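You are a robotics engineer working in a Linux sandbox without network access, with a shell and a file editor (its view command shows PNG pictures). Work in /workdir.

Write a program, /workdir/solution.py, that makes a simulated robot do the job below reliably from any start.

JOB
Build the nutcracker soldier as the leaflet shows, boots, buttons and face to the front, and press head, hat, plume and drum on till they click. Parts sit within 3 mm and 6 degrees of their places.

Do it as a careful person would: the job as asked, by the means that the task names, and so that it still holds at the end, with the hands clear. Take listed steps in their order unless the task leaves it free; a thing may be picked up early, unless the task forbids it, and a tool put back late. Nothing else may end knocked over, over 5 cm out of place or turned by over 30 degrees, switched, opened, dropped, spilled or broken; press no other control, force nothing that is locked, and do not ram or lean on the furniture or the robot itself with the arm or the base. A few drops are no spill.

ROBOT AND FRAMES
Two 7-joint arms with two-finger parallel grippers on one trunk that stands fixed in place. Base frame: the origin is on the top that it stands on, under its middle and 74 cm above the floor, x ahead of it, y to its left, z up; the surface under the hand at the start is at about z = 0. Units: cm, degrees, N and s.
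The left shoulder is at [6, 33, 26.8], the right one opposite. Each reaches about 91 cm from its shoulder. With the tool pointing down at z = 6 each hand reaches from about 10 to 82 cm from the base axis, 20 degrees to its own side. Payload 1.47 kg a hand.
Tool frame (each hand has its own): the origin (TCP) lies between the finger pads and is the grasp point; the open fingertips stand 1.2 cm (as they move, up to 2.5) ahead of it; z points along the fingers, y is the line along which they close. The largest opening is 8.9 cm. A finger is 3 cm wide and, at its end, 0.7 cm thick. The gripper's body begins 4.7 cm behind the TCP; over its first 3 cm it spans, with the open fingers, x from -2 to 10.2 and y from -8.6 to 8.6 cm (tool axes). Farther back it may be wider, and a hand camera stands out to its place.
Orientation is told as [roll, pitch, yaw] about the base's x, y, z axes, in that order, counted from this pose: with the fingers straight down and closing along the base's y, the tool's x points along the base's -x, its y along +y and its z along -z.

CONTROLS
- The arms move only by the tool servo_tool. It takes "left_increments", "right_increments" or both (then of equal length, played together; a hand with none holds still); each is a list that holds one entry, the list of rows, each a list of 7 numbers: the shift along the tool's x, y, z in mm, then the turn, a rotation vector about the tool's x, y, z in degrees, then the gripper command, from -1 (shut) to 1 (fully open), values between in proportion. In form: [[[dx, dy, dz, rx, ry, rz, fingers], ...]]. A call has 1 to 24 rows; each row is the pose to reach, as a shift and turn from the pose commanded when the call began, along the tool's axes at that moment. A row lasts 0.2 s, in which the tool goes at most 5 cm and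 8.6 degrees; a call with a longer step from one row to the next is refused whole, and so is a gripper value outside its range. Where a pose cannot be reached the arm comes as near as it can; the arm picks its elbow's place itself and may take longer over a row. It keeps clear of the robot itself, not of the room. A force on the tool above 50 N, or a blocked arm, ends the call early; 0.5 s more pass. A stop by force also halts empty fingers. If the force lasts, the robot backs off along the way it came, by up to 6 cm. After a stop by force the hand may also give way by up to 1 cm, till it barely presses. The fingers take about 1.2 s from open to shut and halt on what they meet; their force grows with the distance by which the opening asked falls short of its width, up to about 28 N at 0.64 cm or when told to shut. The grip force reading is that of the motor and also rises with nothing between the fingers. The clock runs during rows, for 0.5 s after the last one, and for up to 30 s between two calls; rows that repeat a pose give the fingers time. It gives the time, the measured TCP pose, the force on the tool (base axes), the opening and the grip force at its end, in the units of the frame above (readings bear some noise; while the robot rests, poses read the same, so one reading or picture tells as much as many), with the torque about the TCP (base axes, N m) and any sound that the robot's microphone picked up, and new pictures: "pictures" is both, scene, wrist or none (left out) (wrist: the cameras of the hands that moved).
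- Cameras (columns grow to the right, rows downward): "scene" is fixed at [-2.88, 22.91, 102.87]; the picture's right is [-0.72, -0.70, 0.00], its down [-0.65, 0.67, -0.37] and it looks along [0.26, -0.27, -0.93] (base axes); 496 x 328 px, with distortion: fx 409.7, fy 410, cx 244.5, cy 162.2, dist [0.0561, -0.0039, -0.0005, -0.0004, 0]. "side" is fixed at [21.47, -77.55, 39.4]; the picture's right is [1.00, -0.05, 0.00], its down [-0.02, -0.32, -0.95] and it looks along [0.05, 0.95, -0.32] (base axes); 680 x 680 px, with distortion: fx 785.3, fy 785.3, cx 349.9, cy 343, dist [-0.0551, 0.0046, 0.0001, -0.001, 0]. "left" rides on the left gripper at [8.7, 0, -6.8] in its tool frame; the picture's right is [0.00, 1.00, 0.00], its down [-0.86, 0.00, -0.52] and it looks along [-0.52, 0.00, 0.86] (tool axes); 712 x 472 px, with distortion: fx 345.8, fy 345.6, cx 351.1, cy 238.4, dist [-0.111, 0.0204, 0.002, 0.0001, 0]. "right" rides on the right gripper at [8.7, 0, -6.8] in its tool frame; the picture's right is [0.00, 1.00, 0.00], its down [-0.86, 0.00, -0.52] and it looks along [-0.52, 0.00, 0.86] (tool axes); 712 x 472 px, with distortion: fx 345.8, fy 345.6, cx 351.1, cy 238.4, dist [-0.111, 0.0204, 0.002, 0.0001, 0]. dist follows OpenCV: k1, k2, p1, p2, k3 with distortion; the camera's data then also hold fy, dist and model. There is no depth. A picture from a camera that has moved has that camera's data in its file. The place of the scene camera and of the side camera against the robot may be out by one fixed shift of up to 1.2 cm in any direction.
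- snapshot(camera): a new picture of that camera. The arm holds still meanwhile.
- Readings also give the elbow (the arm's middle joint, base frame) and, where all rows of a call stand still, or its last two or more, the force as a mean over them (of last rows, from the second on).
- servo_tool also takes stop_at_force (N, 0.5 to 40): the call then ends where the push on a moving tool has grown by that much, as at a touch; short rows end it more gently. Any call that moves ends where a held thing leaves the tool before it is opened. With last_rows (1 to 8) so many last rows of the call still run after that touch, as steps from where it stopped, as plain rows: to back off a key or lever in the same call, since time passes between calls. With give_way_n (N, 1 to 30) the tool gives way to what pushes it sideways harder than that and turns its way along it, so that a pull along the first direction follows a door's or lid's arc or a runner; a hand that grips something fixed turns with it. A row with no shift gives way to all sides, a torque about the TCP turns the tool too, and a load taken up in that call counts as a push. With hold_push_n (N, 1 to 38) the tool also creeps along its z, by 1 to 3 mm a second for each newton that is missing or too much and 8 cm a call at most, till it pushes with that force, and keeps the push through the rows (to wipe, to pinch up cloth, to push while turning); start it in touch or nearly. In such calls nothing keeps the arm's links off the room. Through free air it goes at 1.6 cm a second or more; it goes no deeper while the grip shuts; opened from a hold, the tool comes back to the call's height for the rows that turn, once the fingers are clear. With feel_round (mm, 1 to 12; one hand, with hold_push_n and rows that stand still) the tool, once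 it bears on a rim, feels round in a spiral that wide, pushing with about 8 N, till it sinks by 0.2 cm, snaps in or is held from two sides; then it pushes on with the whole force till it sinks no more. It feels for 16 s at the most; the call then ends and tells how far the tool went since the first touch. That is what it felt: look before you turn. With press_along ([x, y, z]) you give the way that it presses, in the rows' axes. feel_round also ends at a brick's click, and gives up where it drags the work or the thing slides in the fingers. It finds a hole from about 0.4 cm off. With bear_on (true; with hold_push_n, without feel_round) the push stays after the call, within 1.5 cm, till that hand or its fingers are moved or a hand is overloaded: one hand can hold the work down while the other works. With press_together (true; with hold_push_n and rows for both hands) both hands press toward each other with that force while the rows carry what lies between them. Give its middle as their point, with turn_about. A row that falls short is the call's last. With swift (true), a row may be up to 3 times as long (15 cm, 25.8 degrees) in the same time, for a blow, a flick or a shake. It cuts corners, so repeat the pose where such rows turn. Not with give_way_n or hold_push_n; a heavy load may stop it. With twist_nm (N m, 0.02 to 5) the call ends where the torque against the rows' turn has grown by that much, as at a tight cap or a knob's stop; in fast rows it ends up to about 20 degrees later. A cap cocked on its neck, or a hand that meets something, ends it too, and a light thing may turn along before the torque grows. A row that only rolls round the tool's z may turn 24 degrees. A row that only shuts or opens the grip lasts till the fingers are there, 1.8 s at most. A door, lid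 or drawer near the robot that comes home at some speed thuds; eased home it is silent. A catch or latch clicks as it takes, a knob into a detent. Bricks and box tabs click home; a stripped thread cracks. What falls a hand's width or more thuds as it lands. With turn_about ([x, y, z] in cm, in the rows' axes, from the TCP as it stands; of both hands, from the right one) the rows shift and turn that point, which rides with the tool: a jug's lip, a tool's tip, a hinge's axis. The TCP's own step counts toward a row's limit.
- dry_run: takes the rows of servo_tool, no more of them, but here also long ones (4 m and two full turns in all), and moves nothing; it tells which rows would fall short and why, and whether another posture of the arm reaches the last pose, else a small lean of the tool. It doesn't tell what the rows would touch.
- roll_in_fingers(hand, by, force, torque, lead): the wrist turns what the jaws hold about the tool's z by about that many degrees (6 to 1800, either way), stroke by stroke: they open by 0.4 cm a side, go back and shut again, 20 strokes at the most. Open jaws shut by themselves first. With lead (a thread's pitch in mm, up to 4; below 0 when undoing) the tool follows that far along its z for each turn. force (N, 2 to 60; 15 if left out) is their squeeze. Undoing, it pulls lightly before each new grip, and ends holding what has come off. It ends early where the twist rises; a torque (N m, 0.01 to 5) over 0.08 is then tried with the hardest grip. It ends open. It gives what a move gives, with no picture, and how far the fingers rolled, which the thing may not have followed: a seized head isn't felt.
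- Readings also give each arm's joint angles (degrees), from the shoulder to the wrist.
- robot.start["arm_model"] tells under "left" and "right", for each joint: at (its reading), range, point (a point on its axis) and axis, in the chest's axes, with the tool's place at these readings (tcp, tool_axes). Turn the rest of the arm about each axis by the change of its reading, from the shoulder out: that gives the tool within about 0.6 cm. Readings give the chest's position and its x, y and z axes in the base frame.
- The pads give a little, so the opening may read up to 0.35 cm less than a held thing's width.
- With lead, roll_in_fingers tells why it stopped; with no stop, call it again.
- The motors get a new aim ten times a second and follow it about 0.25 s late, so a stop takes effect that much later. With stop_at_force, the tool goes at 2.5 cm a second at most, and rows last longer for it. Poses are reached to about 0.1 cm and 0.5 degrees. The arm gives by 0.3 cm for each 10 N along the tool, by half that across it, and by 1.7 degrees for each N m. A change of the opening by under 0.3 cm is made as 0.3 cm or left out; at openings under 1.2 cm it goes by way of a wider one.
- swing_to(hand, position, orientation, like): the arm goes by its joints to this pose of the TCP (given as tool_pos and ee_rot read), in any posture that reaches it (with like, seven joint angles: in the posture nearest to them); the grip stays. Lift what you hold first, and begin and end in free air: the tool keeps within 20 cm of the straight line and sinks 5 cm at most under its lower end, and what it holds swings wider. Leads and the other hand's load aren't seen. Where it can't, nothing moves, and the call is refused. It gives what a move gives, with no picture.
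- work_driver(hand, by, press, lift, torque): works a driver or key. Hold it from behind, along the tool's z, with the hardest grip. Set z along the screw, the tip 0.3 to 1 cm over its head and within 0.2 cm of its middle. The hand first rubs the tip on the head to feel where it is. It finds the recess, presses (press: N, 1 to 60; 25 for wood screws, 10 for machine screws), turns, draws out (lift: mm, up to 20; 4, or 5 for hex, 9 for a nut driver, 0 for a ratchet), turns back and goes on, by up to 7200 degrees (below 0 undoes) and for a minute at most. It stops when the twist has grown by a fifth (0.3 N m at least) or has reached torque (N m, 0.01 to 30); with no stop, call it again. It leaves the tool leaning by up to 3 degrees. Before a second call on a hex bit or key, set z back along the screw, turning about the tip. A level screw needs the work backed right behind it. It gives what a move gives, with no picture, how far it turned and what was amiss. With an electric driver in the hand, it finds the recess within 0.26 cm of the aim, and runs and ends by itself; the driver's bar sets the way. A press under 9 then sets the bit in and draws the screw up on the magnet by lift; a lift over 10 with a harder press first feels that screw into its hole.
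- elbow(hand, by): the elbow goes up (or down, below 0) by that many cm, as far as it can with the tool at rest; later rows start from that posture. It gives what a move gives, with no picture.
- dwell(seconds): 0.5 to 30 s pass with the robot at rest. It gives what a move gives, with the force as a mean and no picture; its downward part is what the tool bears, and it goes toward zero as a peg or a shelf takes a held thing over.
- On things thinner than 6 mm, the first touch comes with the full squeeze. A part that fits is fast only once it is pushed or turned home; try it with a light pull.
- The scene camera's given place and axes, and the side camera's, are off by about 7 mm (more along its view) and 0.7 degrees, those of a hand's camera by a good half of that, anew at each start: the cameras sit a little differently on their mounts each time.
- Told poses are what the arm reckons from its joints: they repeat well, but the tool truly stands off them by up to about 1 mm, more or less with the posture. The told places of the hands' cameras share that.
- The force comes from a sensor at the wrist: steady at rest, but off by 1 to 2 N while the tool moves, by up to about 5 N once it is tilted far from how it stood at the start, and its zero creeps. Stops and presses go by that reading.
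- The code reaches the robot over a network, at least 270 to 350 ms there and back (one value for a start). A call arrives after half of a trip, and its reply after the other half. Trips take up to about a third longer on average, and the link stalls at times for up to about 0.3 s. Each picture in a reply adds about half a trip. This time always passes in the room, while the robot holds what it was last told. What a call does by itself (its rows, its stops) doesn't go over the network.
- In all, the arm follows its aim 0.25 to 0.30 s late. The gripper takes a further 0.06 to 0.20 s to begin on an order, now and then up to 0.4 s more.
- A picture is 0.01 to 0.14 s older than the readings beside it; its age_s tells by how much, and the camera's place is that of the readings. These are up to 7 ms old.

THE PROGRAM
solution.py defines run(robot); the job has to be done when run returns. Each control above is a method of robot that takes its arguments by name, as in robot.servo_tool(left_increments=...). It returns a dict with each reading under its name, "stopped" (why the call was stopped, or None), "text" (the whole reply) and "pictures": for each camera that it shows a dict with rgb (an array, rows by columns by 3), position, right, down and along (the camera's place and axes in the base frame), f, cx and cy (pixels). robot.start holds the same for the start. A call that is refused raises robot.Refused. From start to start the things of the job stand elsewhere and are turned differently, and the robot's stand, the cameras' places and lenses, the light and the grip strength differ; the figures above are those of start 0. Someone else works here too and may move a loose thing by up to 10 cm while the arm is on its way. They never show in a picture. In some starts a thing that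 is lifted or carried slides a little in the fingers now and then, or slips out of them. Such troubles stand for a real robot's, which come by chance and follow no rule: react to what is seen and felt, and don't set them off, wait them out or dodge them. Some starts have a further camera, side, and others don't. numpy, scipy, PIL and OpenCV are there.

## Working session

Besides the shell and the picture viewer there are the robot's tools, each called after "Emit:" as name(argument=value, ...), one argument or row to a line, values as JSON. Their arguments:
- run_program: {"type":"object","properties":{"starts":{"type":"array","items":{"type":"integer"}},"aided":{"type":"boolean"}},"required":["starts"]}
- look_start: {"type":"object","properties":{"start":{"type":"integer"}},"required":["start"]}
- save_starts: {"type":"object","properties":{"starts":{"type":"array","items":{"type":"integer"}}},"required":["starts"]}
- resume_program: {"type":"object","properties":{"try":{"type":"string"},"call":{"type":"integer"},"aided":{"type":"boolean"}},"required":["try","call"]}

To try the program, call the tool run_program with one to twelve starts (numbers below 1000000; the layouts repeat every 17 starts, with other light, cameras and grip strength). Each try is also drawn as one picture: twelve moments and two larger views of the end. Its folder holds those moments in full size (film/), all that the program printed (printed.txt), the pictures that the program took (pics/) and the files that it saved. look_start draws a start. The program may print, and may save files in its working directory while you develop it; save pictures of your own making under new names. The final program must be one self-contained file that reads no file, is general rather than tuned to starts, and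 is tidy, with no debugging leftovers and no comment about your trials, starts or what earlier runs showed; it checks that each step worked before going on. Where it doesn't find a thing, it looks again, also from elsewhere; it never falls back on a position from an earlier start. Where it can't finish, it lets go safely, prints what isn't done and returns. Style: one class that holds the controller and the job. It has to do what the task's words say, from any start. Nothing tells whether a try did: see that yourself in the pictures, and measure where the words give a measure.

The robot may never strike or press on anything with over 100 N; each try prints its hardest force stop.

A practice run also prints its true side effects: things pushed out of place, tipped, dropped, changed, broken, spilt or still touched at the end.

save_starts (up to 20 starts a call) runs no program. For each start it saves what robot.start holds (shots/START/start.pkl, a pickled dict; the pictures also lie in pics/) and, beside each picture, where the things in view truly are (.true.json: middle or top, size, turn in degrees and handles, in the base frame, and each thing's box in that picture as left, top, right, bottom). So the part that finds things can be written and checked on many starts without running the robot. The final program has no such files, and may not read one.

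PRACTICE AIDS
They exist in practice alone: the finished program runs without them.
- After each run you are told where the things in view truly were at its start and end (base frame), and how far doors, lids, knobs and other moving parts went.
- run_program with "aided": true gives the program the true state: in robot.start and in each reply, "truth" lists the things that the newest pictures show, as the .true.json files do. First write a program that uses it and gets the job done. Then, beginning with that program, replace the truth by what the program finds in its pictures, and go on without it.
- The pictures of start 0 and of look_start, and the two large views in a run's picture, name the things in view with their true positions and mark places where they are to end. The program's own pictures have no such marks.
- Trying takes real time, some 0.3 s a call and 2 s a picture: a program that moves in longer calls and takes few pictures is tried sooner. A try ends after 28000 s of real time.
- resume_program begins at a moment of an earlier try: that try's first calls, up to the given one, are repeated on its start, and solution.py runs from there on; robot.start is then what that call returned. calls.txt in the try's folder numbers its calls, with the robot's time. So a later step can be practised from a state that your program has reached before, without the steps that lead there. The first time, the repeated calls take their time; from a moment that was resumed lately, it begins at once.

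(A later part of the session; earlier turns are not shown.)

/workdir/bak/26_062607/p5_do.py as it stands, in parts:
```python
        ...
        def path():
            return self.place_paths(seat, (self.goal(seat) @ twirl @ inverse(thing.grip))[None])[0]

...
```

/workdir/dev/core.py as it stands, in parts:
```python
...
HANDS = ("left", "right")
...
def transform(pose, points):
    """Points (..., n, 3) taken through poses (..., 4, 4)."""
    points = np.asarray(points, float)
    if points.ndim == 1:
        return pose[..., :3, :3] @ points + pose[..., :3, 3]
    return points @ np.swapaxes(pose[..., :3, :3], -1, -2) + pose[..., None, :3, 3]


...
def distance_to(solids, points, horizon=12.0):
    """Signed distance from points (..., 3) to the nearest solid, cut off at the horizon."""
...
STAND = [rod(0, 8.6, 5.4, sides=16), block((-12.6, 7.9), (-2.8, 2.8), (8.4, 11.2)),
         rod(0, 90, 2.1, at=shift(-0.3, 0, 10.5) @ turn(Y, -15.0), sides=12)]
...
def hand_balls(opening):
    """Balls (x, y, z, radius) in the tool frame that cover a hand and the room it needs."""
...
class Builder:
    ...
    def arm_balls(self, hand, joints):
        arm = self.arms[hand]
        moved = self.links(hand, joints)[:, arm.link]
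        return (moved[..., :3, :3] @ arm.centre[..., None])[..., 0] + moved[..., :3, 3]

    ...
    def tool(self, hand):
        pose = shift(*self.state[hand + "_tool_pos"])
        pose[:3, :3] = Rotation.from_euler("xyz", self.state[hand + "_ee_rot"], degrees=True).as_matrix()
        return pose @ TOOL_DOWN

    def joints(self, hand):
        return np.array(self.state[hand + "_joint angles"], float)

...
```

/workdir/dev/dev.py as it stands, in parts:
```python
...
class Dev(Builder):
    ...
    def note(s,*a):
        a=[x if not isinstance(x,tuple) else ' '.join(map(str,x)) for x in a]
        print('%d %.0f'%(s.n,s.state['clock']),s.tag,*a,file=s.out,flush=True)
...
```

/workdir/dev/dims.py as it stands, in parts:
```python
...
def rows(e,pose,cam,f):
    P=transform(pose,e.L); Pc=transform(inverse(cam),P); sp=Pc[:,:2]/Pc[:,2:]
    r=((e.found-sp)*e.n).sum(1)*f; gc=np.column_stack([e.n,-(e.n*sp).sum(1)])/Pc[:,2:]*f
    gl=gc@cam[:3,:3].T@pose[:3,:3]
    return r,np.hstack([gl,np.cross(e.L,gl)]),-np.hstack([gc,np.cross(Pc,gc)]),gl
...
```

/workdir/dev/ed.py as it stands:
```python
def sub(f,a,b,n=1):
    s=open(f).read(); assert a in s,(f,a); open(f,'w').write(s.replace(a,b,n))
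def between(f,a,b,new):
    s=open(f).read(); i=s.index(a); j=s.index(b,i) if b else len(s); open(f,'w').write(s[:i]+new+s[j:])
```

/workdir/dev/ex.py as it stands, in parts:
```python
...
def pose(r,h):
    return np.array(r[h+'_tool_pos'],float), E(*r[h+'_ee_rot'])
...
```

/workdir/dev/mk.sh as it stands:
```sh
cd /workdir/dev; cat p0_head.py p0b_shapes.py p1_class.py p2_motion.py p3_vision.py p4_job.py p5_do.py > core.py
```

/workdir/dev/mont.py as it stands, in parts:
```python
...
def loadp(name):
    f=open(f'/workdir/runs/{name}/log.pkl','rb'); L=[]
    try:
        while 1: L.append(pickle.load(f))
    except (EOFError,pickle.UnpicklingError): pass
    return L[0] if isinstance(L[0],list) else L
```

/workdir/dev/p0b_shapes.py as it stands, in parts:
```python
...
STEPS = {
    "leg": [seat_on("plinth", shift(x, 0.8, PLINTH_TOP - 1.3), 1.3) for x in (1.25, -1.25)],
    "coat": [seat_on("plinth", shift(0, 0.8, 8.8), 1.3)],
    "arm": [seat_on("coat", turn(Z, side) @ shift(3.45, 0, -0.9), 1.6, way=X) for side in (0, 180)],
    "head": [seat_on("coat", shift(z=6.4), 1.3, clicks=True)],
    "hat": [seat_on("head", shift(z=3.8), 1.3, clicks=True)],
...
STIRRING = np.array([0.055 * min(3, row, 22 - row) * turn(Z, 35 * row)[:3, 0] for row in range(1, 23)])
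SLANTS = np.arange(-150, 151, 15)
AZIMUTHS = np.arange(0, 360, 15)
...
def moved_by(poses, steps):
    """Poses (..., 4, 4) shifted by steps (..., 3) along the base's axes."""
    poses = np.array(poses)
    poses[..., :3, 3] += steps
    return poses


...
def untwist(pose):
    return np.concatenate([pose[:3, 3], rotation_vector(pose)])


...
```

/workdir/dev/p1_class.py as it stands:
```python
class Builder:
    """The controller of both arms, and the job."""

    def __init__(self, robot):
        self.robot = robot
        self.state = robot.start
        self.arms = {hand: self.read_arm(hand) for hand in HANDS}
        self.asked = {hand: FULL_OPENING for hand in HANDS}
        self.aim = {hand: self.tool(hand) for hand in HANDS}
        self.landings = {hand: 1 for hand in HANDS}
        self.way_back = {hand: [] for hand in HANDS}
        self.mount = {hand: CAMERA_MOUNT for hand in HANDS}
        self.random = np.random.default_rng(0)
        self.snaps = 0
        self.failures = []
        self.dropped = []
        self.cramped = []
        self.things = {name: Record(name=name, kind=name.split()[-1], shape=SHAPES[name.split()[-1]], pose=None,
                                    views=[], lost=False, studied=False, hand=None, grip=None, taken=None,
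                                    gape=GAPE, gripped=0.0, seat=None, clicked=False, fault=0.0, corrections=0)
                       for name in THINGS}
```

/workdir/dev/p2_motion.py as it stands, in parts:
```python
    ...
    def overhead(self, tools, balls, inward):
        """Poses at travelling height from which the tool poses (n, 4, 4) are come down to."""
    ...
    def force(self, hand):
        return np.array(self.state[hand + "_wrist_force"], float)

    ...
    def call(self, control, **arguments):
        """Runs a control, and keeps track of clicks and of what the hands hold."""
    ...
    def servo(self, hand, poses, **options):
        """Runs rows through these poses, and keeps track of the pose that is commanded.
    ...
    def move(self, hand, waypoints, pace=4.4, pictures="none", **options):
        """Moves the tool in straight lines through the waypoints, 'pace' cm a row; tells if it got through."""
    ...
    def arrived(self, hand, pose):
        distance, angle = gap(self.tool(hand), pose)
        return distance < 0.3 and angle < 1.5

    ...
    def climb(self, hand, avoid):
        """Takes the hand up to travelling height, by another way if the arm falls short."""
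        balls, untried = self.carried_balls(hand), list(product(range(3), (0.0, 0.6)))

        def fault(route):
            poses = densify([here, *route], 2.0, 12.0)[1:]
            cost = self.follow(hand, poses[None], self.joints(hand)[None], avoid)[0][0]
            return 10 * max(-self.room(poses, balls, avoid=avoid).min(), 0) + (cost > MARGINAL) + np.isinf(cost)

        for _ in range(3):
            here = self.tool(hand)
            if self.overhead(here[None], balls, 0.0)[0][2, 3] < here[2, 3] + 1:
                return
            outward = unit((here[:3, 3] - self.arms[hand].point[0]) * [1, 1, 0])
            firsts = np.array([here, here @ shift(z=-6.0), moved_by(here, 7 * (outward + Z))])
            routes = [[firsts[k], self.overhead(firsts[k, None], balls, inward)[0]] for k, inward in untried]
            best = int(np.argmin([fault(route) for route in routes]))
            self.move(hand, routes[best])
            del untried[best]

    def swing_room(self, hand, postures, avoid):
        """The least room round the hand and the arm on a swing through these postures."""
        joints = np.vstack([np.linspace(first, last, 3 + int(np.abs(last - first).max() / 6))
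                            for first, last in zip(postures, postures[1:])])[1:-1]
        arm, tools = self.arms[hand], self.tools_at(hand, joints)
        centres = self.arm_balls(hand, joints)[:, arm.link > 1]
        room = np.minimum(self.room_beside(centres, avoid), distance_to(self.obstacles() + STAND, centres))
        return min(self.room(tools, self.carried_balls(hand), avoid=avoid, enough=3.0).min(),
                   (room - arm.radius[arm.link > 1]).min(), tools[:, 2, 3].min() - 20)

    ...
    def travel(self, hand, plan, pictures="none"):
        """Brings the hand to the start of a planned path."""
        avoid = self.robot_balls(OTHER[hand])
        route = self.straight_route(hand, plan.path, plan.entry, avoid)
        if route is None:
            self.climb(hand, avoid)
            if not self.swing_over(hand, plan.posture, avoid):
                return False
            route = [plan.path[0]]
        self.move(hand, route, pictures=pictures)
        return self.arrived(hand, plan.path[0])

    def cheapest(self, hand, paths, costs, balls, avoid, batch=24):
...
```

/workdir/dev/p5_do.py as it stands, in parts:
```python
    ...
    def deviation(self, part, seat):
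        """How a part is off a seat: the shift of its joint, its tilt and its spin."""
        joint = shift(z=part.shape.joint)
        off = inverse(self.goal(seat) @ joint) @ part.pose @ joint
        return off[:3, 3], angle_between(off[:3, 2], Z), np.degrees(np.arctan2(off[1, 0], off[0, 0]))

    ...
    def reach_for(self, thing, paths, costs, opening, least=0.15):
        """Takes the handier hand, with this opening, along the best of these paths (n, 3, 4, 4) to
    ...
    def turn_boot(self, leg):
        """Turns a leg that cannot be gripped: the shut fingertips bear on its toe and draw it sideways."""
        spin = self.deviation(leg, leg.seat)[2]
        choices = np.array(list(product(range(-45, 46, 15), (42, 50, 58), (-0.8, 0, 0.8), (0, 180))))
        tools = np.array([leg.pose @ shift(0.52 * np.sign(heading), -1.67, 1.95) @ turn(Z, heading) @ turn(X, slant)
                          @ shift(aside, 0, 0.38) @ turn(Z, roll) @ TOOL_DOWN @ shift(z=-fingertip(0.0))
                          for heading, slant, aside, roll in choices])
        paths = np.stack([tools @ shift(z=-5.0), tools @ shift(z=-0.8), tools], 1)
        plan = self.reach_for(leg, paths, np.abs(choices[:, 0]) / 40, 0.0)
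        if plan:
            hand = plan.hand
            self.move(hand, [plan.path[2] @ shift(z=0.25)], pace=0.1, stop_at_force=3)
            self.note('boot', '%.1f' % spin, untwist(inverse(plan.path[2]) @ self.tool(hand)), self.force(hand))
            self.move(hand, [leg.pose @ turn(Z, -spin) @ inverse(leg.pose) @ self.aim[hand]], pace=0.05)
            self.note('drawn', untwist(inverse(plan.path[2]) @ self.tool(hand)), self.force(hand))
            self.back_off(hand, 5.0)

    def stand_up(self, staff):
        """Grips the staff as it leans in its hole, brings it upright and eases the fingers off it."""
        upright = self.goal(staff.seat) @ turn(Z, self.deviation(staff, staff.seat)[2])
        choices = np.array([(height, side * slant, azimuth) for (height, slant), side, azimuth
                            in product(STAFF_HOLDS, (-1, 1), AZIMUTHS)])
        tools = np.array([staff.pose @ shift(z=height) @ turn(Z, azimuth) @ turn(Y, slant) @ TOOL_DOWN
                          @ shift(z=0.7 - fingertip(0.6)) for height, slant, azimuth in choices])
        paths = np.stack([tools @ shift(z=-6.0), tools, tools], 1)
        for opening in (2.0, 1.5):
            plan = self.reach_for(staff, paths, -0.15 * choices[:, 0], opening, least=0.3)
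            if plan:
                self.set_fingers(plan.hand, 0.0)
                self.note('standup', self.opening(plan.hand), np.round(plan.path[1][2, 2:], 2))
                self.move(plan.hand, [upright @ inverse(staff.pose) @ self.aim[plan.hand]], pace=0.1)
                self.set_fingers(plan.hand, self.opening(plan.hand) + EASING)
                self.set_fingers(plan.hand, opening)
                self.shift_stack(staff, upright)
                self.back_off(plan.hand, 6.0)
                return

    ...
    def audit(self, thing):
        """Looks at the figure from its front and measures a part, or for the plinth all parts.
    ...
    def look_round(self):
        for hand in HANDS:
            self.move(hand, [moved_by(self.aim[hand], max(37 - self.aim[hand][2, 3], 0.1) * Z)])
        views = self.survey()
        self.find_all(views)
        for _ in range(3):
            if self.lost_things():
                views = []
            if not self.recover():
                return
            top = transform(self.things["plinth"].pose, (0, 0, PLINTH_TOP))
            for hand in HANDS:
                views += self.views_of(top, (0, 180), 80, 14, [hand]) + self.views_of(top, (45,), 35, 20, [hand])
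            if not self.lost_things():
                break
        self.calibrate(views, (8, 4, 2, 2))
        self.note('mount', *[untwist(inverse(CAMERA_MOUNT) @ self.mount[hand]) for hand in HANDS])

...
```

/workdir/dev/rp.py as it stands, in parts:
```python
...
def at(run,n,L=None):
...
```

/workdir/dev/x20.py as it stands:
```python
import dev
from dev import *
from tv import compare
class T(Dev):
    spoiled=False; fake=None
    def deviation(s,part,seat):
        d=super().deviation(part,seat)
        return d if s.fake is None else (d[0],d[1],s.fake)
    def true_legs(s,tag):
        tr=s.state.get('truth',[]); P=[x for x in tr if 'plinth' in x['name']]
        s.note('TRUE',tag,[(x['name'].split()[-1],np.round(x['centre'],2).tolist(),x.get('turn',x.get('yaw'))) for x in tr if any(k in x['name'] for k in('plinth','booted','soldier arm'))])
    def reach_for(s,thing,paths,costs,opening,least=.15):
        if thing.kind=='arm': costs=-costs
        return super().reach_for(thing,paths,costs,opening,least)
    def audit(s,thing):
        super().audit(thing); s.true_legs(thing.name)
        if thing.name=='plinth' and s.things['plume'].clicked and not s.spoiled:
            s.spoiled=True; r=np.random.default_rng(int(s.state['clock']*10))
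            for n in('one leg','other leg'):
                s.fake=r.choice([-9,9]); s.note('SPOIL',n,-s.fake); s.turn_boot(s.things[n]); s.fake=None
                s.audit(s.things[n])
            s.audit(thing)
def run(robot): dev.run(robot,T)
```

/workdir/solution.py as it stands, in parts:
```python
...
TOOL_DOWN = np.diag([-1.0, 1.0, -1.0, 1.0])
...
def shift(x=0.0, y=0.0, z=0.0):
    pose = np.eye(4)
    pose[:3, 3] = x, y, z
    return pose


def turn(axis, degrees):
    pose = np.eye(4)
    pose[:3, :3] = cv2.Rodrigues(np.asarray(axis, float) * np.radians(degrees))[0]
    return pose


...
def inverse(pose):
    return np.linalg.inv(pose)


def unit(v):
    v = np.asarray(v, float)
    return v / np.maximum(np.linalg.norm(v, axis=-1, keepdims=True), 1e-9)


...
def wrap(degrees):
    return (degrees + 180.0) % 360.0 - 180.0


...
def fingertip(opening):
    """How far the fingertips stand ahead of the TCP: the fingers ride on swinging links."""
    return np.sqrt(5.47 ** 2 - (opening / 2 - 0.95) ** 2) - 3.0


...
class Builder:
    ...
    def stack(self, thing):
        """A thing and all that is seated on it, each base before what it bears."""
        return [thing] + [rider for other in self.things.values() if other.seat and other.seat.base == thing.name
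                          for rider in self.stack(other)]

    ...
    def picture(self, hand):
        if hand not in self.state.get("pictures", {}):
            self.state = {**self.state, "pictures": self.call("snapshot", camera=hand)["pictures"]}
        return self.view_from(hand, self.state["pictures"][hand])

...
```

```bash
cd /workdir/dev; export OMP_NUM_THREADS=1 OPENBLAS_NUM_THREADS=1; cat > q76.py <<'E'
from rp import *
L=loadp('042_start1039')
for t,r in L[1:]:
    if r['n'] in (265,266,267,268,269,270,348):
        c,a=r['args']; rows=np.array(a['right_increments'][0]); print(r['n'],len(rows),rows[0],rows[-1],r['right_ee_rot'],r['right_elbow']); print('   ',r['text'][:420].replace('\n',' | '))
b,v,r=at('042_start1039',266,L); b.aim={h:b.tool(h) for h in HANDS}
print(b.arms['right'].limits); print(b.tool('right'))
here=b.tool('right'); print(b.arm_balls('right',b.joints('right')[None])[0].round(1))
print(distance_to(STAND,b.arm_balls('right',b.joints('right')[None]))-b.arms['right'].radius)
balls=hand_balls(0); print((distance_to(STAND,transform(here,balls[:,:3]))-balls[:,3]).min())
E
python q76.py; grep -n "^STAND" -B2 -A8 p0*.py
```

```text
265 6 [  0.   0. -10.   0.   0.   0.  -1.] [  0.  -0. -50.   0.   0.   0.  -1.] [-50.0, 0.0, 41.8] [10.3, -10.7, 45.99]
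    clock: 783.1 | left_tool_pos: [22.97, 61.92, 61.83] | left_ee_rot: [2.9, -4.3, -35.4] | left_wrist_force: [-0.2, -0.3, -0.1] | left_moment: [0.06, -0.01, -0.03] | left_opening: 2.48 | left_gripper_force: 0.0 | left_joint angles: [72.1, -6.4, -125.1, 38.6, -1.4, 134.7, 90.4] | left_elbow: [8.21, 40.3, 55.62] | right_tool_pos: [26.46, 11.21, 7.57] | right_ee_rot: [-50.0, 0.0, 41.8] | right_wrist_force: [-0.1, 0.4, 0.1] | right_moment: [-0.04,
266 8 [ 0.1   0.44  0.23  0.04 -0.05 -0.09 -1.  ] [  -0.07 -186.11 -156.5     0.04   -0.05   -0.09   -1.  ] [-50.0, 0.0, 41.8] [10.3, -10.9, 46.22]
    clock: 784.4 | left_tool_pos: [22.97, 61.92, 61.83] | left_ee_rot: [2.9, -4.3, -35.4] | left_wrist_force: [-0.3, -0.3, -0.2] | left_moment: [0.05, -0.04, -0.03] | left_opening: 2.48 | left_gripper_force: 0.0 | left_joint angles: [72.1, -6.4, -125.1, 38.6, -1.4, 134.7, 90.4] | left_elbow: [8.21, 40.3, 55.62] | right_tool_pos: [26.45, 11.22, 8.11] | right_ee_rot: [-50.0, 0.0, 41.8] | right_wrist_force: [-0.3, 0.4, 0.1] | right_moment: [-0.04,
267 8 [-21.42 -11.92 -22.09   0.    -0.     0.    -1.  ] [ -64.25 -164.66 -174.43    0.     -0.      0.     -1.  ] [-50.0, 0.0, 41.8] [10.3, -10.8, 46.19]
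    clock: 785.5 | left_tool_pos: [22.97, 61.92, 61.83] | left_ee_rot: [2.9, -4.3, -35.4] | left_wrist_force: [-0.3, -0.3, -0.1] | left_moment: [0.06, -0.03, -0.04] | left_opening: 2.48 | left_gripper_force: 0.1 | left_joint angles: [72.1, -6.4, -125.1, 38.6, -1.4, 134.7, 90.4] | left_elbow: [8.21, 40.3, 55.62] | right_tool_pos: [26.45, 11.22, 8.1] | right_ee_rot: [-50.0, 0.0, 41.8] | right_wrist_force: [-0.4, 0.4, 0.3] | right_moment: [-0.02, 
268 9 [-21.42 -11.92 -22.09   0.    -0.     0.    -1.  ] [   0.41 -214.61 -115.05    0.     -0.      0.     -1.  ] [-50.0, 0.0, 41.8] [10.3, -10.8, 46.19]
    clock: 786.5 | left_tool_pos: [22.97, 61.92, 61.83] | left_ee_rot: [2.9, -4.3, -35.4] | left_wrist_force: [-0.3, -0.3, -0.1] | left_moment: [0.05, -0.03, -0.04] | left_opening: 2.48 | left_gripper_force: 0.0 | left_joint angles: [72.1, -6.4, -125.1, 38.6, -1.4, 134.7, 90.4] | left_elbow: [8.21, 40.3, 55.62] | right_tool_pos: [26.45, 11.22, 8.1] | right_ee_rot: [-50.0, 0.0, 41.8] | right_wrist_force: [-0.4, 0.3, 0.3] | right_moment: [-0.01, 
269 8 [ 0. -0. -0.  0. -0.  0. -1.] [   0.   -182.59 -153.21    0.     -0.      0.     -1.  ] [-50.0, 0.0, 41.8] [10.3, -10.8, 46.19]
    clock: 788.0 | left_tool_pos: [22.97, 61.92, 61.83] | left_ee_rot: [2.9, -4.3, -35.4] | left_wrist_force: [-0.2, -0.3, -0.2] | left_moment: [0.04, -0.02, -0.04] | left_opening: 2.48 | left_gripper_force: 0.1 | left_joint angles: [72.1, -6.4, -125.1, 38.6, -1.4, 134.7, 90.4] | left_elbow: [8.21, 40.3, 55.62] | right_tool_pos: [26.45, 11.22, 8.1] | right_ee_rot: [-50.0, 0.0, 41.8] | right_wrist_force: [-0.5, 0.4, 0.1] | right_moment: [-0.04, 
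270 8 [-21.42 -11.92 -22.09   0.    -0.     0.    -1.  ] [ -64.25 -164.73 -174.49    0.     -0.      0.     -1.  ] [-50.0, 0.0, 41.8] [10.3, -10.8, 46.19]
    clock: 789.0 | left_tool_pos: [22.97, 61.92, 61.83] | left_ee_rot: [2.9, -4.3, -35.4] | left_wrist_force: [-0.2, -0.4, -0.1] | left_moment: [0.06, -0.01, -0.03] | left_opening: 2.48 | left_gripper_force: 0.0 | left_joint angles: [72.1, -6.4, -125.1, 38.6, -1.4, 134.7, 90.4] | left_elbow: [8.21, 40.3, 55.62] | right_tool_pos: [26.45, 11.22, 8.1] | right_ee_rot: [-50.0, 0.0, 41.8] | right_wrist_force: [-0.4, 0.4, 0.3] | right_moment: [-0.03, 
348 8 [ 0.07 -0.01  0.09  0.   -0.    0.    0.18] [   0.07 -197.26 -165.42    0.     -0.      0.      0.18] [-49.9, 0.0, 41.8] [10.32, -11.0, 46.31]
    clock: 921.6 | left_tool_pos: [23.08, 61.99, 61.79] | left_ee_rot: [2.3, -4.6, -29.8] | left_wrist_force: [-0.4, -0.1, -0.2] | left_moment: [0.02, -0.04, -0.05] | left_opening: 1.68 | left_gripper_force: 0.0 | left_joint angles: [62.8, -11.5, -102.2, 37.4, -11.2, 135.8, 102.0] | left_elbow: [7.41, 41.5, 55.3] | right_tool_pos: [26.47, 11.24, 8.4] | right_ee_rot: [-49.9, 0.0, 41.8] | right_wrist_force: [0.1, 0.3, 0.4] | right_moment: [-0.01,
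[[-175. -116. -175.   -3. -175.  -95. -175.]
 [ 175.  118.  175.  181.  175.  178.  175.]]
[[-0.75 -0.43  0.51 26.45]
 [-0.67  0.48 -0.57 11.22]
 [ 0.   -0.77 -0.64  8.11]
 [ 0.    0.    0.    1.  ]]
[[  6.  -33.   26.8]
 [  1.6 -32.   26.8]
 [ -3.  -31.   26.8]
 [ -2.2 -27.4  31.3]
 [  1.1 -24.7  35.4]
 [  7.8 -24.9  37. ]
 [  8.6 -21.2  41.5]
 [  9.4 -17.6  46.1]
 [ 10.3 -10.8  46.2]
 [ 14.8 -11.5  45.9]
 [ 19.  -12.1  45.7]
 [ 19.6  -3.7  48.6]
 [ 14.9  -0.1  46.2]
 [ 12.3   4.   43. ]
 [ 12.6   7.7  39.6]
 [ 15.   12.2  37.3]
 [ 18.7  16.3  36.2]
 [ 19.2  21.5  31.5]
 [ 15.3  20.1  29.6]
 [ 11.9  18.9  28. ]
 [ 16.1  22.9  21.2]
 [ 13.8  25.5  24.1]]
[[-2.61 -2.61 -1.    3.31  6.6   6.6   6.6   6.6   6.6   6.6   6.6   7.    7.    7.    7.    7.4   8.    7.4   6.35  5.45  4.54  1.19]]
6.052080772231346
p0_head.py-233-
p0_head.py-234-# The camera post between the arms, and the feet of the arms.
p0_head.py:235:STAND = [rod(0, 8.6, 5.4, sides=16), block((-12.6, 7.9), (-2.8, 2.8), (8.4, 11.2)),
p0_head.py-236-         rod(0, 90, 2.1, at=shift(-0.3, 0, 10.5) @ turn(Y, -15.0), sides=12)]
p0_head.py:237:STAND += [one for y in (33, -33) for one in placed(
p0_head.py-238-    [rod(0, 1.2, 6.5, sides=16), rod(0, 24, 5.0, sides=16), block((-10, 0), (-3, 3), (0, 6))], shift(6, y))]
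p0_head.py-239-# The wall to the left, and the wall ahead as counted from the leaflet that stands at it.
p0_head.py-240-SIDE_WALL, BACK_WALL = block((-60, 90), (83, 99), (0, 150)), block((11, 30), (-90, 90), (0, 150))
p0_head.py-241-LINK = block((-5, 5), (-5, 5), (-5, 5), rounding=3.5)
p0_head.py-242-
p0_head.py-243-
p0_head.py-244-def fingertip(opening):
p0_head.py-245-    """How far the fingertips stand ahead of the TCP: the fingers ride on swinging links."""
```

```bash
cd /workdir/dev; export OMP_NUM_THREADS=1 OPENBLAS_NUM_THREADS=1; cat > e4.py <<'E'
from ed import *
between('p5_do.py','''        spin = self.deviation(leg, leg.seat)[2]
''','''    def stand_up(self, staff):''','''        choices = np.array(list(product(range(-45, 46, 15), (42, 50, 58), (-0.8, 0, 0.8), (0, 180))))
        tools = np.array([leg.pose @ shift(0.9 * np.sign(heading), -2.1, 2.4) @ turn(Z, heading) @ turn(X, slant)
                          @ shift(aside) @ turn(Z, roll) @ TOOL_DOWN @ shift(z=-fingertip(0.0))
                          for heading, slant, aside, roll in choices])
        paths = np.stack([tools @ shift(z=-5.0), tools @ shift(z=-0.6), tools], 1)
        plan = self.reach_for(leg, paths, np.abs(choices[:, 0]) / 40, 0.0)
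        if plan:
            hand, rest = plan.hand, self.force(plan.hand)
            draw = -2.1 * np.radians(self.deviation(leg, leg.seat)[2]) * leg.pose[:3, 0]
            self.move(hand, plan.path[2:], pace=0.1, stop_at_force=3)
            self.note('boot', choices[plan.index % len(choices)], untwist(inverse(plan.path[2]) @ self.tool(hand)), self.force(hand) - rest)
            rows = moved_by([self.aim[hand]] * 16, np.outer(np.linspace(-1, 1, 16).clip(0), draw))
            along = BOOT[1] * Z + (1 - BOOT[1]) * -self.aim[hand][2, :3]
            self.servo(hand, rows, pictures="none", hold_push_n=float(max(BOOT[0] - rest @ self.aim[hand][:3, :3] @ along, 1)),
                       press_along=along.tolist())
            self.note('drawn', untwist(inverse(plan.path[2]) @ self.tool(hand)), self.force(hand) - rest)
            self.move(hand, [self.aim[hand] @ shift(z=-1.0), plan.path[0]], pace=1.0)

''')
sub('p0b_shapes.py','SLANTS = np','BOOT = (4, 0)\nSLANTS = np')
sub('p2_motion.py','list(product(range(3), (0.0, 0.6)))','list(product(range(4), (0.0, 0.6)))')
between('p2_motion.py','''        for _ in range(3):
            here = self.tool(hand)
            if self.overhead''','''    def swing_room''','''        for attempt in range(5):
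            here = self.tool(hand)
            if self.overhead(here[None], balls, 0.0)[0][2, 3] < here[2, 3] + 1:
                return
            outward = unit((here[:3, 3] - self.arms[hand].point[0]) * [1, 1, 0])
            firsts = np.array([here, here @ shift(z=-6.0), moved_by(here, 7 * (outward + Z)), self.came_by[hand]])
            routes = [[firsts[k], self.overhead(firsts[k, None], balls, inward)[0]] for k, inward in untried]
            faults = np.array([fault(route) for route in routes]) + attempt * self.random.uniform(0, 0.1, len(routes))
            if attempt > 2 and faults.min() > 3:
                return
            self.move(hand, routes[faults.argmin()])
            del untried[faults.argmin()]

''')
sub('p2_motion.py','''        self.move(hand, route, pictures=pictures)
        return self.arrived(hand, plan.path[0])''','''        self.move(hand, route, pictures=pictures)
        self.came_by[hand] = self.tool(hand)
        return self.arrived(hand, plan.path[0])''')
sub('p1_class.py','''        self.mount =''','''        self.came_by = dict(self.aim)
        self.mount =''')
E
PYTHONPATH=. python e4.py; sh mk.sh; cat > x21.py <<'E'
import dev,core
from dev import *
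from x20 import T
class U(T):
    def legs(s):
        tr=s.call('snapshot',camera='scene')['truth']+s.state.get('truth',[]); P=[x for x in tr if 'plinth' in x['name']][0]; a=np.radians(P['yaw'])
        L={tuple(x['centre']):x for x in tr if 'booted' in x['name']}.values()
        return [wrap(x['yaw']-P['yaw']) for x in sorted(L,key=lambda x:-(x['centre'][0]*np.cos(a)+x['centre'][1]*np.sin(a)))],np.array(P['centre'][:2]),P['yaw']
    def see_through(s,thing,seats):
        if thing.kind!='arm': return super().see_through(thing,seats)
        r=np.random.default_rng(int(s.state['clock']*10)); s.audit(s.things['plinth']); V=[(3,0),(6,0),(3,1),(6,1),(10,0)]; k=r.integers(5)
        for i in range(10):
            leg=[t for t in s.things.values() if t.seat is STEPS['leg'][i%2]][0]
            a,p,y=s.legs(); want=-8*np.sign(a[i%2]) if abs(a[i%2])>2 else r.choice([-8,8]); core.BOOT=V[(i+k)%5]
            s.fake=-want; n=s.n; s.turn_boot(leg); s.fake=None
            if s.n==n: continue
            s.audit(leg); b,q,z=s.legs()
            s.note('RESULT',core.BOOT,'leg',i%2,'want',want,'got',np.subtract(b,a),'plinth',q-p,z-y,'est %.1f true %.0f'%(s.deviation(leg,leg.seat)[2],b[i%2]))
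        return False
def run(robot): dev.run(robot,U)
E
printf "import sys\nsys.path.insert(0,'/workdir/dev')\nfrom x21 import run\n" > ../solution.py; python -c "import x21"
```

```text
(no output)
```

Emit:
run_program(
  starts=[1039,1050,1051,1038,1042],
  aided=true,
)

```text
start 1039: the program ran to its end; ended at 566 s after 192 calls; force stops 0; side effects: none; picture: runs/043_start1039/film.png
truly, at the start (base frame, cm): nutcracker plinth middle [29.4, 5.1, 1.6], turned -149.0 degrees; booted leg middle [26.0, 45.7, 1.1], turned -149.0 degrees; booted leg middle [41.8, 41.3, 4.8], turned 42.0 degrees; soldier coat middle [23.9, -10.2, 3.9], turned -62.0 degrees; soldier arm middle [31.9, 18.0, 3.7], turned 148.0 degrees; soldier arm middle [37.7, 17.7, 3.7], turned 126.0 degrees; gilt staff middle [36.4, 28.6, 8.3], turned -82.0 degrees; soldier head middle [19.0, -18.7, 1.9], turned 132.0 degrees; soldier hat middle [34.8, -7.4, 1.9], turned -107.0 degrees; hat plume middle [35.4, 34.4, 3.2], turned -82.0 degrees; toy drum middle [39.5, -19.7, 1.4], turned -129.0 degrees; nutcracker leaflet middle [59.4, -0.8, 13.3], turned -87.0 degrees; art brush middle [39.0, 58.2, 12.6], turned -72.0 degrees; drying rack middle [28.9, 30.5, 1.2], turned -82.0 degrees; art brush middle [40.0, 58.8, 12.6], turned -40.0 degrees; art brush middle [40.5, 60.5, 12.6], turned 8.0 degrees
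truly, at the end (base frame, cm): nutcracker plinth middle [30.3, 5.2, 1.6], turned -149.0 degrees; booted leg middle [31.5, 5.6, 5.3], turned -150.0 degrees; booted leg middle [29.4, 4.3, 5.3], turned -151.0 degrees; soldier coat middle [30.7, 4.5, 12.7], turned -150.0 degrees; soldier arm middle [31.9, 18.0, 3.7], turned 148.0 degrees; soldier arm middle [37.7, 17.7, 3.7], turned 126.0 degrees; gilt staff middle [36.4, 28.6, 8.3], turned -82.0 degrees; soldier head middle [19.0, -18.7, 1.9], turned 132.0 degrees; soldier hat middle [34.8, -7.4, 1.9], turned -107.0 degrees; hat plume middle [35.4, 34.4, 3.2], turned -82.0 degrees; toy drum middle [39.5, -19.7, 1.4], turned -129.0 degrees
The leg is not true yet.
The leg is not true yet.
Not done: staff, plume, hat, drum, head, one arm, other arm
real 548 cpu 64 mem 212

start 1050: the program ran to its end; ended at 502 s after 158 calls; force stops 0; side effects: none; picture: runs/043_start1050/film.png
truly, at the start (base frame, cm): nutcracker plinth middle [18.6, 8.8, 1.6], turned 1.0 degrees; booted leg middle [32.1, 42.8, 3.3], turned 31.0 degrees; booted leg middle [37.4, 25.4, 4.8], turned 71.0 degrees; soldier coat middle [42.5, -21.6, 3.9], turned -164.0 degrees; soldier arm middle [43.4, 38.2, 3.7], turned -71.0 degrees; soldier arm middle [22.7, 20.8, 3.7], turned -75.0 degrees; gilt staff middle [33.7, 34.1, 8.3], turned -90.0 degrees; soldier head middle [22.4, -17.0, 1.9], turned 100.0 degrees; soldier hat middle [18.3, -4.4, 1.9], turned -90.0 degrees; hat plume middle [33.5, 39.9, 3.2], turned -91.0 degrees; toy drum middle [18.0, -11.5, 1.4], turned -57.0 degrees; nutcracker leaflet middle [51.6, 6.3, 13.3], turned -92.0 degrees; art brush middle [34.0, 63.2, 12.6], turned -72.0 degrees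; art brush middle [35.0, 63.8, 12.6], turned -40.0 degrees; art brush middle [35.5, 65.5, 12.6], turned 8.0 degrees; art brush middle [34.8, 66.5, 12.5], turned 5.0 degrees
truly, at the end (base frame, cm): nutcracker plinth middle [18.2, 9.0, 1.6], turned 1.0 degrees; booted leg middle [19.5, 9.3, 5.3], turned 3.0 degrees; booted leg middle [17.0, 9.3, 5.3], turned 1.0 degrees; soldier coat middle [18.2, 9.8, 12.7], turned 2.0 degrees; soldier arm middle [43.4, 38.2, 3.7], turned -71.0 degrees; soldier arm middle [22.7, 20.8, 3.7], turned -75.0 degrees; gilt staff middle [33.7, 34.1, 8.3], turned -90.0 degrees; soldier head middle [22.4, -17.0, 1.9], turned 100.0 degrees; soldier hat middle [18.3, -4.4, 1.9], turned -90.0 degrees; hat plume middle [33.5, 40.0, 3.2], turned -91.0 degrees; toy drum middle [18.0, -11.5, 1.4], turned -57.0 degrees
Not done: staff, plume, hat, drum, head, one arm, other arm
real 487 cpu 59 mem 214

start 1051: the program ran to its end; ended at 694 s after 225 calls; force stops 0; side effects: none; picture: runs/043_start1051/film.png
truly, at the start (base frame, cm): nutcracker plinth middle [35.3, 14.5, 1.6], turned 93.0 degrees; booted leg middle [53.7, 33.4, 1.1], turned -3.0 degrees; booted leg middle [24.4, 32.6, 4.8], turned 16.0 degrees; soldier coat middle [31.1, -22.8, 3.9], turned -101.0 degrees; soldier arm middle [19.9, 12.3, 3.7], turned -112.0 degrees; soldier arm middle [48.0, 22.3, 3.7], turned 29.0 degrees; gilt staff middle [35.7, 35.7, 8.3], turned -100.0 degrees; soldier head middle [30.7, -11.3, 1.9], turned -165.0 degrees; soldier hat middle [48.0, 4.4, 1.9], turned -155.0 degrees; hat plume middle [36.6, 41.6, 3.2], turned -100.0 degrees; toy drum middle [46.9, -13.6, 1.4], turned -107.0 degrees; drying rack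 middle [29.2, 39.8, 1.2], turned -100.0 degrees; nutcracker leaflet middle [65.4, 10.7, 13.3], turned -90.0 degrees; art brush middle [44.0, 63.2, 12.6], turned -72.0 degrees; art brush middle [45.0, 63.8, 12.6], turned -40.0 degrees; art brush middle [45.5, 65.5, 12.6], turned 8.0 degrees
truly, at the end (base frame, cm): nutcracker plinth middle [35.2, 15.3, 1.6], turned 94.0 degrees; booted leg middle [35.0, 14.1, 5.3], turned 96.0 degrees; booted leg middle [34.8, 16.6, 5.3], turned 95.0 degrees; soldier coat middle [34.4, 15.3, 12.7], turned 94.0 degrees; soldier arm middle [19.9, 12.3, 3.7], turned -112.0 degrees; soldier arm middle [48.0, 22.3, 3.7], turned 29.0 degrees; gilt staff middle [35.7, 35.5, 8.3], turned -99.0 degrees; soldier head middle [30.7, -11.3, 1.9], turned -165.0 degrees; soldier hat middle [48.0, 4.4, 1.9], turned -155.0 degrees; hat plume middle [36.6, 41.5, 3.2], turned -100.0 degrees; toy drum middle [46.9, -13.6, 1.4], turned -107.0 degrees
Not done: staff, plume, hat, drum, head, one arm, other arm
real 643 cpu 71 mem 214

start 1038: the program ran to its end; ended at 975 s after 313 calls; force stops 0; side effects: none; picture: runs/043_start1038/film.png
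truly, at the start (base frame, cm): nutcracker plinth middle [38.7, -1.9, 1.6], turned -80.0 degrees; booted leg middle [46.2, 21.0, 1.1], turned 170.0 degrees; booted leg middle [18.6, 22.6, 4.8], turned -32.0 degrees; soldier coat middle [13.8, 5.1, 3.9], turned -91.0 degrees; soldier arm middle [21.7, 6.0, 3.7], turned 104.0 degrees; soldier arm middle [29.1, 38.7, 3.7], turned 48.0 degrees; gilt staff middle [42.2, 25.1, 8.3], turned -88.0 degrees; soldier head middle [25.3, -11.0, 1.9], turned -147.0 degrees; soldier hat middle [40.5, -14.4, 1.9], turned -161.0 degrees; hat plume middle [41.8, 30.9, 3.2], turned -88.0 degrees; toy drum middle [29.6, -22.5, 1.4], turned -117.0 degrees; drying rack middle [34.9, 27.7, 1.2], turned -88.0 degrees; nutcracker leaflet middle [57.6, 7.2, 13.3], turned -89.0 degrees; art brush middle [39.0, 53.2, 12.6], turned -72.0 degrees; art brush middle [40.0, 53.8, 12.6], turned -40.0 degrees; art brush middle [40.5, 55.5, 12.6], turned 8.0 degrees
truly, at the end (base frame, cm): nutcracker plinth middle [39.3, -2.5, 1.6], turned -79.0 degrees; booted leg middle [39.8, -3.7, 5.3], turned -81.0 degrees; booted leg middle [39.4, -1.3, 5.3], turned -77.0 degrees; soldier coat middle [40.1, -2.4, 12.7], turned -79.0 degrees; soldier arm middle [21.7, 6.0, 3.7], turned 104.0 degrees; soldier arm middle [29.1, 38.7, 3.7], turned 48.0 degrees; gilt staff middle [42.2, 25.1, 8.3], turned -88.0 degrees; soldier head middle [25.3, -11.0, 1.9], turned -147.0 degrees; soldier hat middle [40.5, -14.4, 1.9], turned -161.0 degrees; hat plume middle [41.8, 30.9, 3.2], turned -88.0 degrees; toy drum middle [29.6, -22.5, 1.4], turned -117.0 degrees
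The leg slipped out of the fingers.
Not done: staff, plume, hat, drum, head, one arm, other arm
real 810 cpu 125 mem 264

start 1042: the program ran to its end; ended at 677 s after 222 calls; force stops 0; side effects: none; picture: runs/043_start1042/film.png
truly, at the start (base frame, cm): nutcracker plinth middle [35.5, -1.6, 1.6], turned -51.0 degrees; booted leg middle [18.5, 26.1, 2.3], turned 108.0 degrees; booted leg middle [45.1, 18.5, 4.8], turned 63.0 degrees; soldier coat middle [31.8, -35.5, 3.9], turned -39.0 degrees; soldier arm middle [15.0, 4.2, 3.7], turned -111.0 degrees; soldier arm middle [17.7, 17.1, 3.7], turned -109.0 degrees; gilt staff middle [38.1, 22.3, 8.3], turned -90.0 degrees; soldier head middle [24.2, -16.5, 2.6], turned -78.0 degrees; soldier hat middle [21.1, -6.4, 1.9], turned -91.0 degrees; hat plume middle [38.2, 28.3, 3.2], turned -90.0 degrees; toy drum middle [36.0, -18.3, 1.4], turned -80.0 degrees; nutcracker leaflet middle [58.3, 2.9, 13.3], turned -89.0 degrees; drying rack middle [31.1, 25.4, 1.2], turned -90.0 degrees; art brush middle [39.0, 48.2, 12.6], turned -72.0 degrees; art brush middle [40.0, 48.8, 12.6], turned -40.0 degrees; art brush middle [40.5, 50.5, 12.6], turned 8.0 degrees
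truly, at the end (base frame, cm): nutcracker plinth middle [36.7, -1.6, 1.6], turned -51.0 degrees; booted leg middle [37.7, -2.3, 5.3], turned -52.0 degrees; booted leg middle [36.2, -0.5, 5.3], turned -48.0 degrees; soldier coat middle [37.3, -1.1, 12.7], turned -50.0 degrees; soldier arm middle [15.0, 4.2, 3.7], turned -111.0 degrees; soldier arm middle [17.7, 17.1, 3.7], turned -109.0 degrees; gilt staff middle [38.1, 22.3, 8.3], turned -90.0 degrees; soldier head middle [24.2, -16.5, 2.6], turned -78.0 degrees; soldier hat middle [21.1, -6.4, 1.9], turned -91.0 degrees; hat plume middle [38.2, 28.3, 3.2], turned -90.0 degrees; toy drum middle [36.0, -18.3, 1.4], turned -80.0 degrees
The leg is not true yet.
Not done: staff, plume, hat, drum, head, one arm, other arm
real 634 cpu 66 mem 214
```

```bash
cd /workdir; cp dev/final_037.py solution.py; grep -h "RESULT" runs/043_*/notes.txt | cut -d' ' -f4- | sort -k2,3 -s; grep -h -A4 " boot " runs/043_start1039/notes.txt | grep -v TRUE | cut -c1-150 | head -40
```

```text
RESULT 10 0 leg 1 want 8 got [0. 0.] plinth [ 0.1 -0.3] 0.0 est 2.1 true 0
RESULT 10 0 leg 0 want 8.0 got [1. 0.] plinth [ 0.1 -0.1] 0.0 est -3.8 true -2
RESULT 10 0 leg 0 want 8 got [-1. -1.] plinth [0. 0.] 0.0 est -1.7 true 0
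RESULT 10 0 leg 1 want 8 got [0. 1.] plinth [ 0.2 -0.1] 0.0 est 1.4 true 0
RESULT 10 0 leg 0 want 8 got [0. 0.] plinth [ 0.2 -0.1] 0.0 est -1.6 true 0
RESULT 10 0 leg 0 want -8.0 got [0. 0.] plinth [-0.1 -0.1] 0.0 est 2.1 true 3
RESULT 10 0 leg 1 want 8 got [-1. -1.] plinth [0. 0.] 1.0 est 2.6 true 0
RESULT 10 0 leg 0 want 8 got [1. 0.] plinth [0.2 0.2] 0.0 est -15.4 true 1
RESULT 3 0 leg 0 want -8 got [-1.  0.] plinth [0.1 0. ] 0.0 est -8.9 true -3
RESULT 3 0 leg 1 want 8 got [0. 0.] plinth [0. 0.] 0.0 est 2.3 true 2
RESULT 3 0 leg 0 want 8 got [0. 0.] plinth [0. 0.] 0.0 est -1.8 true -1
RESULT 3 0 leg 0 want -8 got [0. 0.] plinth [0. 0.] 0.0 est -1.8 true 0
RESULT 3 0 leg 1 want -8 got [0. 0.] plinth [0. 0.] 0.0 est 3.0 true 2
RESULT 3 0 leg 0 want -8 got [-1.  0.] plinth [-0.1  0. ] 0.0 est -1.1 true -1
RESULT 3 0 leg 0 want 8 got [0. 0.] plinth [0. 0.] 0.0 est -1.9 true 0
RESULT 3 0 leg 1 want 8 got [0. 1.] plinth [0. 0.] 0.0 est 3.2 true 2
RESULT 3 1 leg 1 want 8 got [0. 1.] plinth [0. 0.] 0.0 est -0.1 true 0
RESULT 3 1 leg 0 want 8.0 got [0. 0.] plinth [0. 0.] 0.0 est -3.6 true -3
RESULT 3 1 leg 0 want -8 got [-1.  0.] plinth [0.2 0.1] 0.0 est -2.8 true -2
RESULT 3 1 leg 0 want 8 got [0. 0.] plinth [0. 0.] 0.0 est -2.4 true 0
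RESULT 3 1 leg 1 want 8 got [0. 1.] plinth [0. 0.] 0.0 est 4.5 true 3
RESULT 3 1 leg 0 want 8 got [4. 0.] plinth [0.  0.1] 0.0 est 1.5 true 3
RESULT 3 1 leg 0 want 8 got [0. 0.] plinth [0.  0.1] 0.0 est -1.7 true 1
RESULT 3 1 leg 1 want 8 got [0. 0.] plinth [-0.1  0. ] 0.0 est 3.7 true 2
RESULT 6 0 leg 0 want 8 got [-1. -1.] plinth [ 0.2 -0.1] 1.0 est -2.5 true -1
RESULT 6 0 leg 1 want 8 got [0. 1.] plinth [0. 0.] 0.0 est 4.3 true 1
RESULT 6 0 leg 0 want -8 got [0. 0.] plinth [0.1 0.2] 0.0 est -1.1 true 0
RESULT 6 0 leg 1 want -8 got [0. 0.] plinth [0.  0.1] 0.0 est 3.6 true 0
RESULT 6 0 leg 0 want -8 got [-1.  0.] plinth [0.  0.1] 0.0 est -2.9 true -1
RESULT 6 0 leg 0 want -8.0 got [-1.  0.] plinth [-0.1  0. ] 0.0 est 1.5 true 2
RESULT 6 0 leg 1 want 8 got [1. 1.] plinth [0.  0.1] 0.0 est 1.0 true 1
RESULT 6 0 leg 0 want 8 got [0. 0.] plinth [0.1 0.1] 0.0 est -1.9 true 1
RESULT 6 1 leg 0 want -8 got [-1.  0.] plinth [0.1 0. ] 0.0 est -2.6 true -2
RESULT 6 1 leg 1 want -8 got [0. 1.] plinth [0. 0.] 0.0 est 2.4 true 2
RESULT 6 1 leg 0 want -8 got [-1.  0.] plinth [ 0.5 -0.1] 0.0 est -2.9 true -1
RESULT 6 1 leg 0 want 8 got [0. 0.] plinth [ 0.3 -0.1] 0.0 est -0.6 true 0
RESULT 6 1 leg 1 want 8 got [0. 2.] plinth [0.4 0. ] 0.0 est 4.1 true 2
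RESULT 6 1 leg 0 want -8 got [0. 0.] plinth [-0.2  0.2] 0.0 est -0.8 true 0
RESULT 6 1 leg 0 want 8 got [0. 0.] plinth [-0.1  0.2] 0.0 est -1.8 true 1
RESULT 6 1 leg 1 want 8 got [-1.  0.] plinth [-0.1  0.1] 0.0 est 3.5 true 1
140 441 next boot [-45.   58.   -0.8 180. ] [-0.01  0.02  0.   -0.07  0.16  0.07] [-0.1  0.   0.4]
141 445 next drawn [-0.03 -0.09  0.02 -0.37  0.32  0.34] [ 2.2 -0.2 11.5]
144 455 next audit one leg 0.98 [-0.01  0.01 -0.02] t 0.7 s -1.7 0.31
145 455 next RESULT 10 0 leg 0 want 8 got [-1. -1.] plinth [0. 0.] 0.0 est -1.7 true 0
--
151 467 next boot [-30.  50.   0.   0.] [-0.    0.04 -0.06  0.31  0.21  0.28] [0.2 0.3 0.8]
152 471 next drawn [0.23 0.01 0.02 0.01 0.08 0.13] [-1.1  0.3  4. ]
155 481 next audit one leg 0.95 [-0.02 -0.02  0.04] t 0.2 s -1.1 0.21
156 481 next RESULT 6 0 leg 0 want -8 got [0. 0.] plinth [0.1 0.2] 0.0 est -1.1 true 0
--
162 494 next boot [-30.  50.   0.   0.] [ 0.02 -0.01 -0.03  0.1  -0.12  0.13] [-0.8  0.7  0.8]
163 498 next drawn [ 0.27  0.22  0.34 -0.1  -0.19  0.2 ] [-2.7 -1.   7.3]
166 506 next audit one leg 0.94 [-0.01 -0.    0.01] t 0.4 s -2.9 0.48
167 506 next RESULT 6 1 leg 0 want -8 got [-1.  0.] plinth [ 0.5 -0.1] 0.0 est -2.9 true -1
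--
173 518 next boot [-30.   42.    0.8 180. ] [ 0.02  0.01  0.02 -0.2   0.3  -0.2 ] [-0.3  0.5 -0.1]
174 523 next drawn [-0.19 -0.24  0.01 -0.3   0.23 -0.28] [-0.4 -0.4  4.1]
177 531 next audit one leg 0.95 [ 0.01 -0.03  0.05] t 0.2 s -1.8 0.30
178 531 next RESULT 3 0 leg 0 want 8 got [0. 0.] plinth [0. 0.] 0.0 est -1.8 true -1
--
184 545 next boot [-45.   50.    0.8 180. ] [ 0.04 -0.02  0.    0.2  -0.02 -0.05] [-0.1 -0.3  0.1]
185 549 next drawn [ 0.26  0.05  0.1   0.2  -0.02 -0.05] [-1.5 -0.4  3. ]
188 558 next audit one leg 0.93 [ 0.   -0.02  0.03] t 0.1 s -2.8 0.47
189 558 next RESULT 3 1 leg 0 want -8 got [-1.  0.] plinth [0.2 0.1] 0.0 est -2.8 true -2
```

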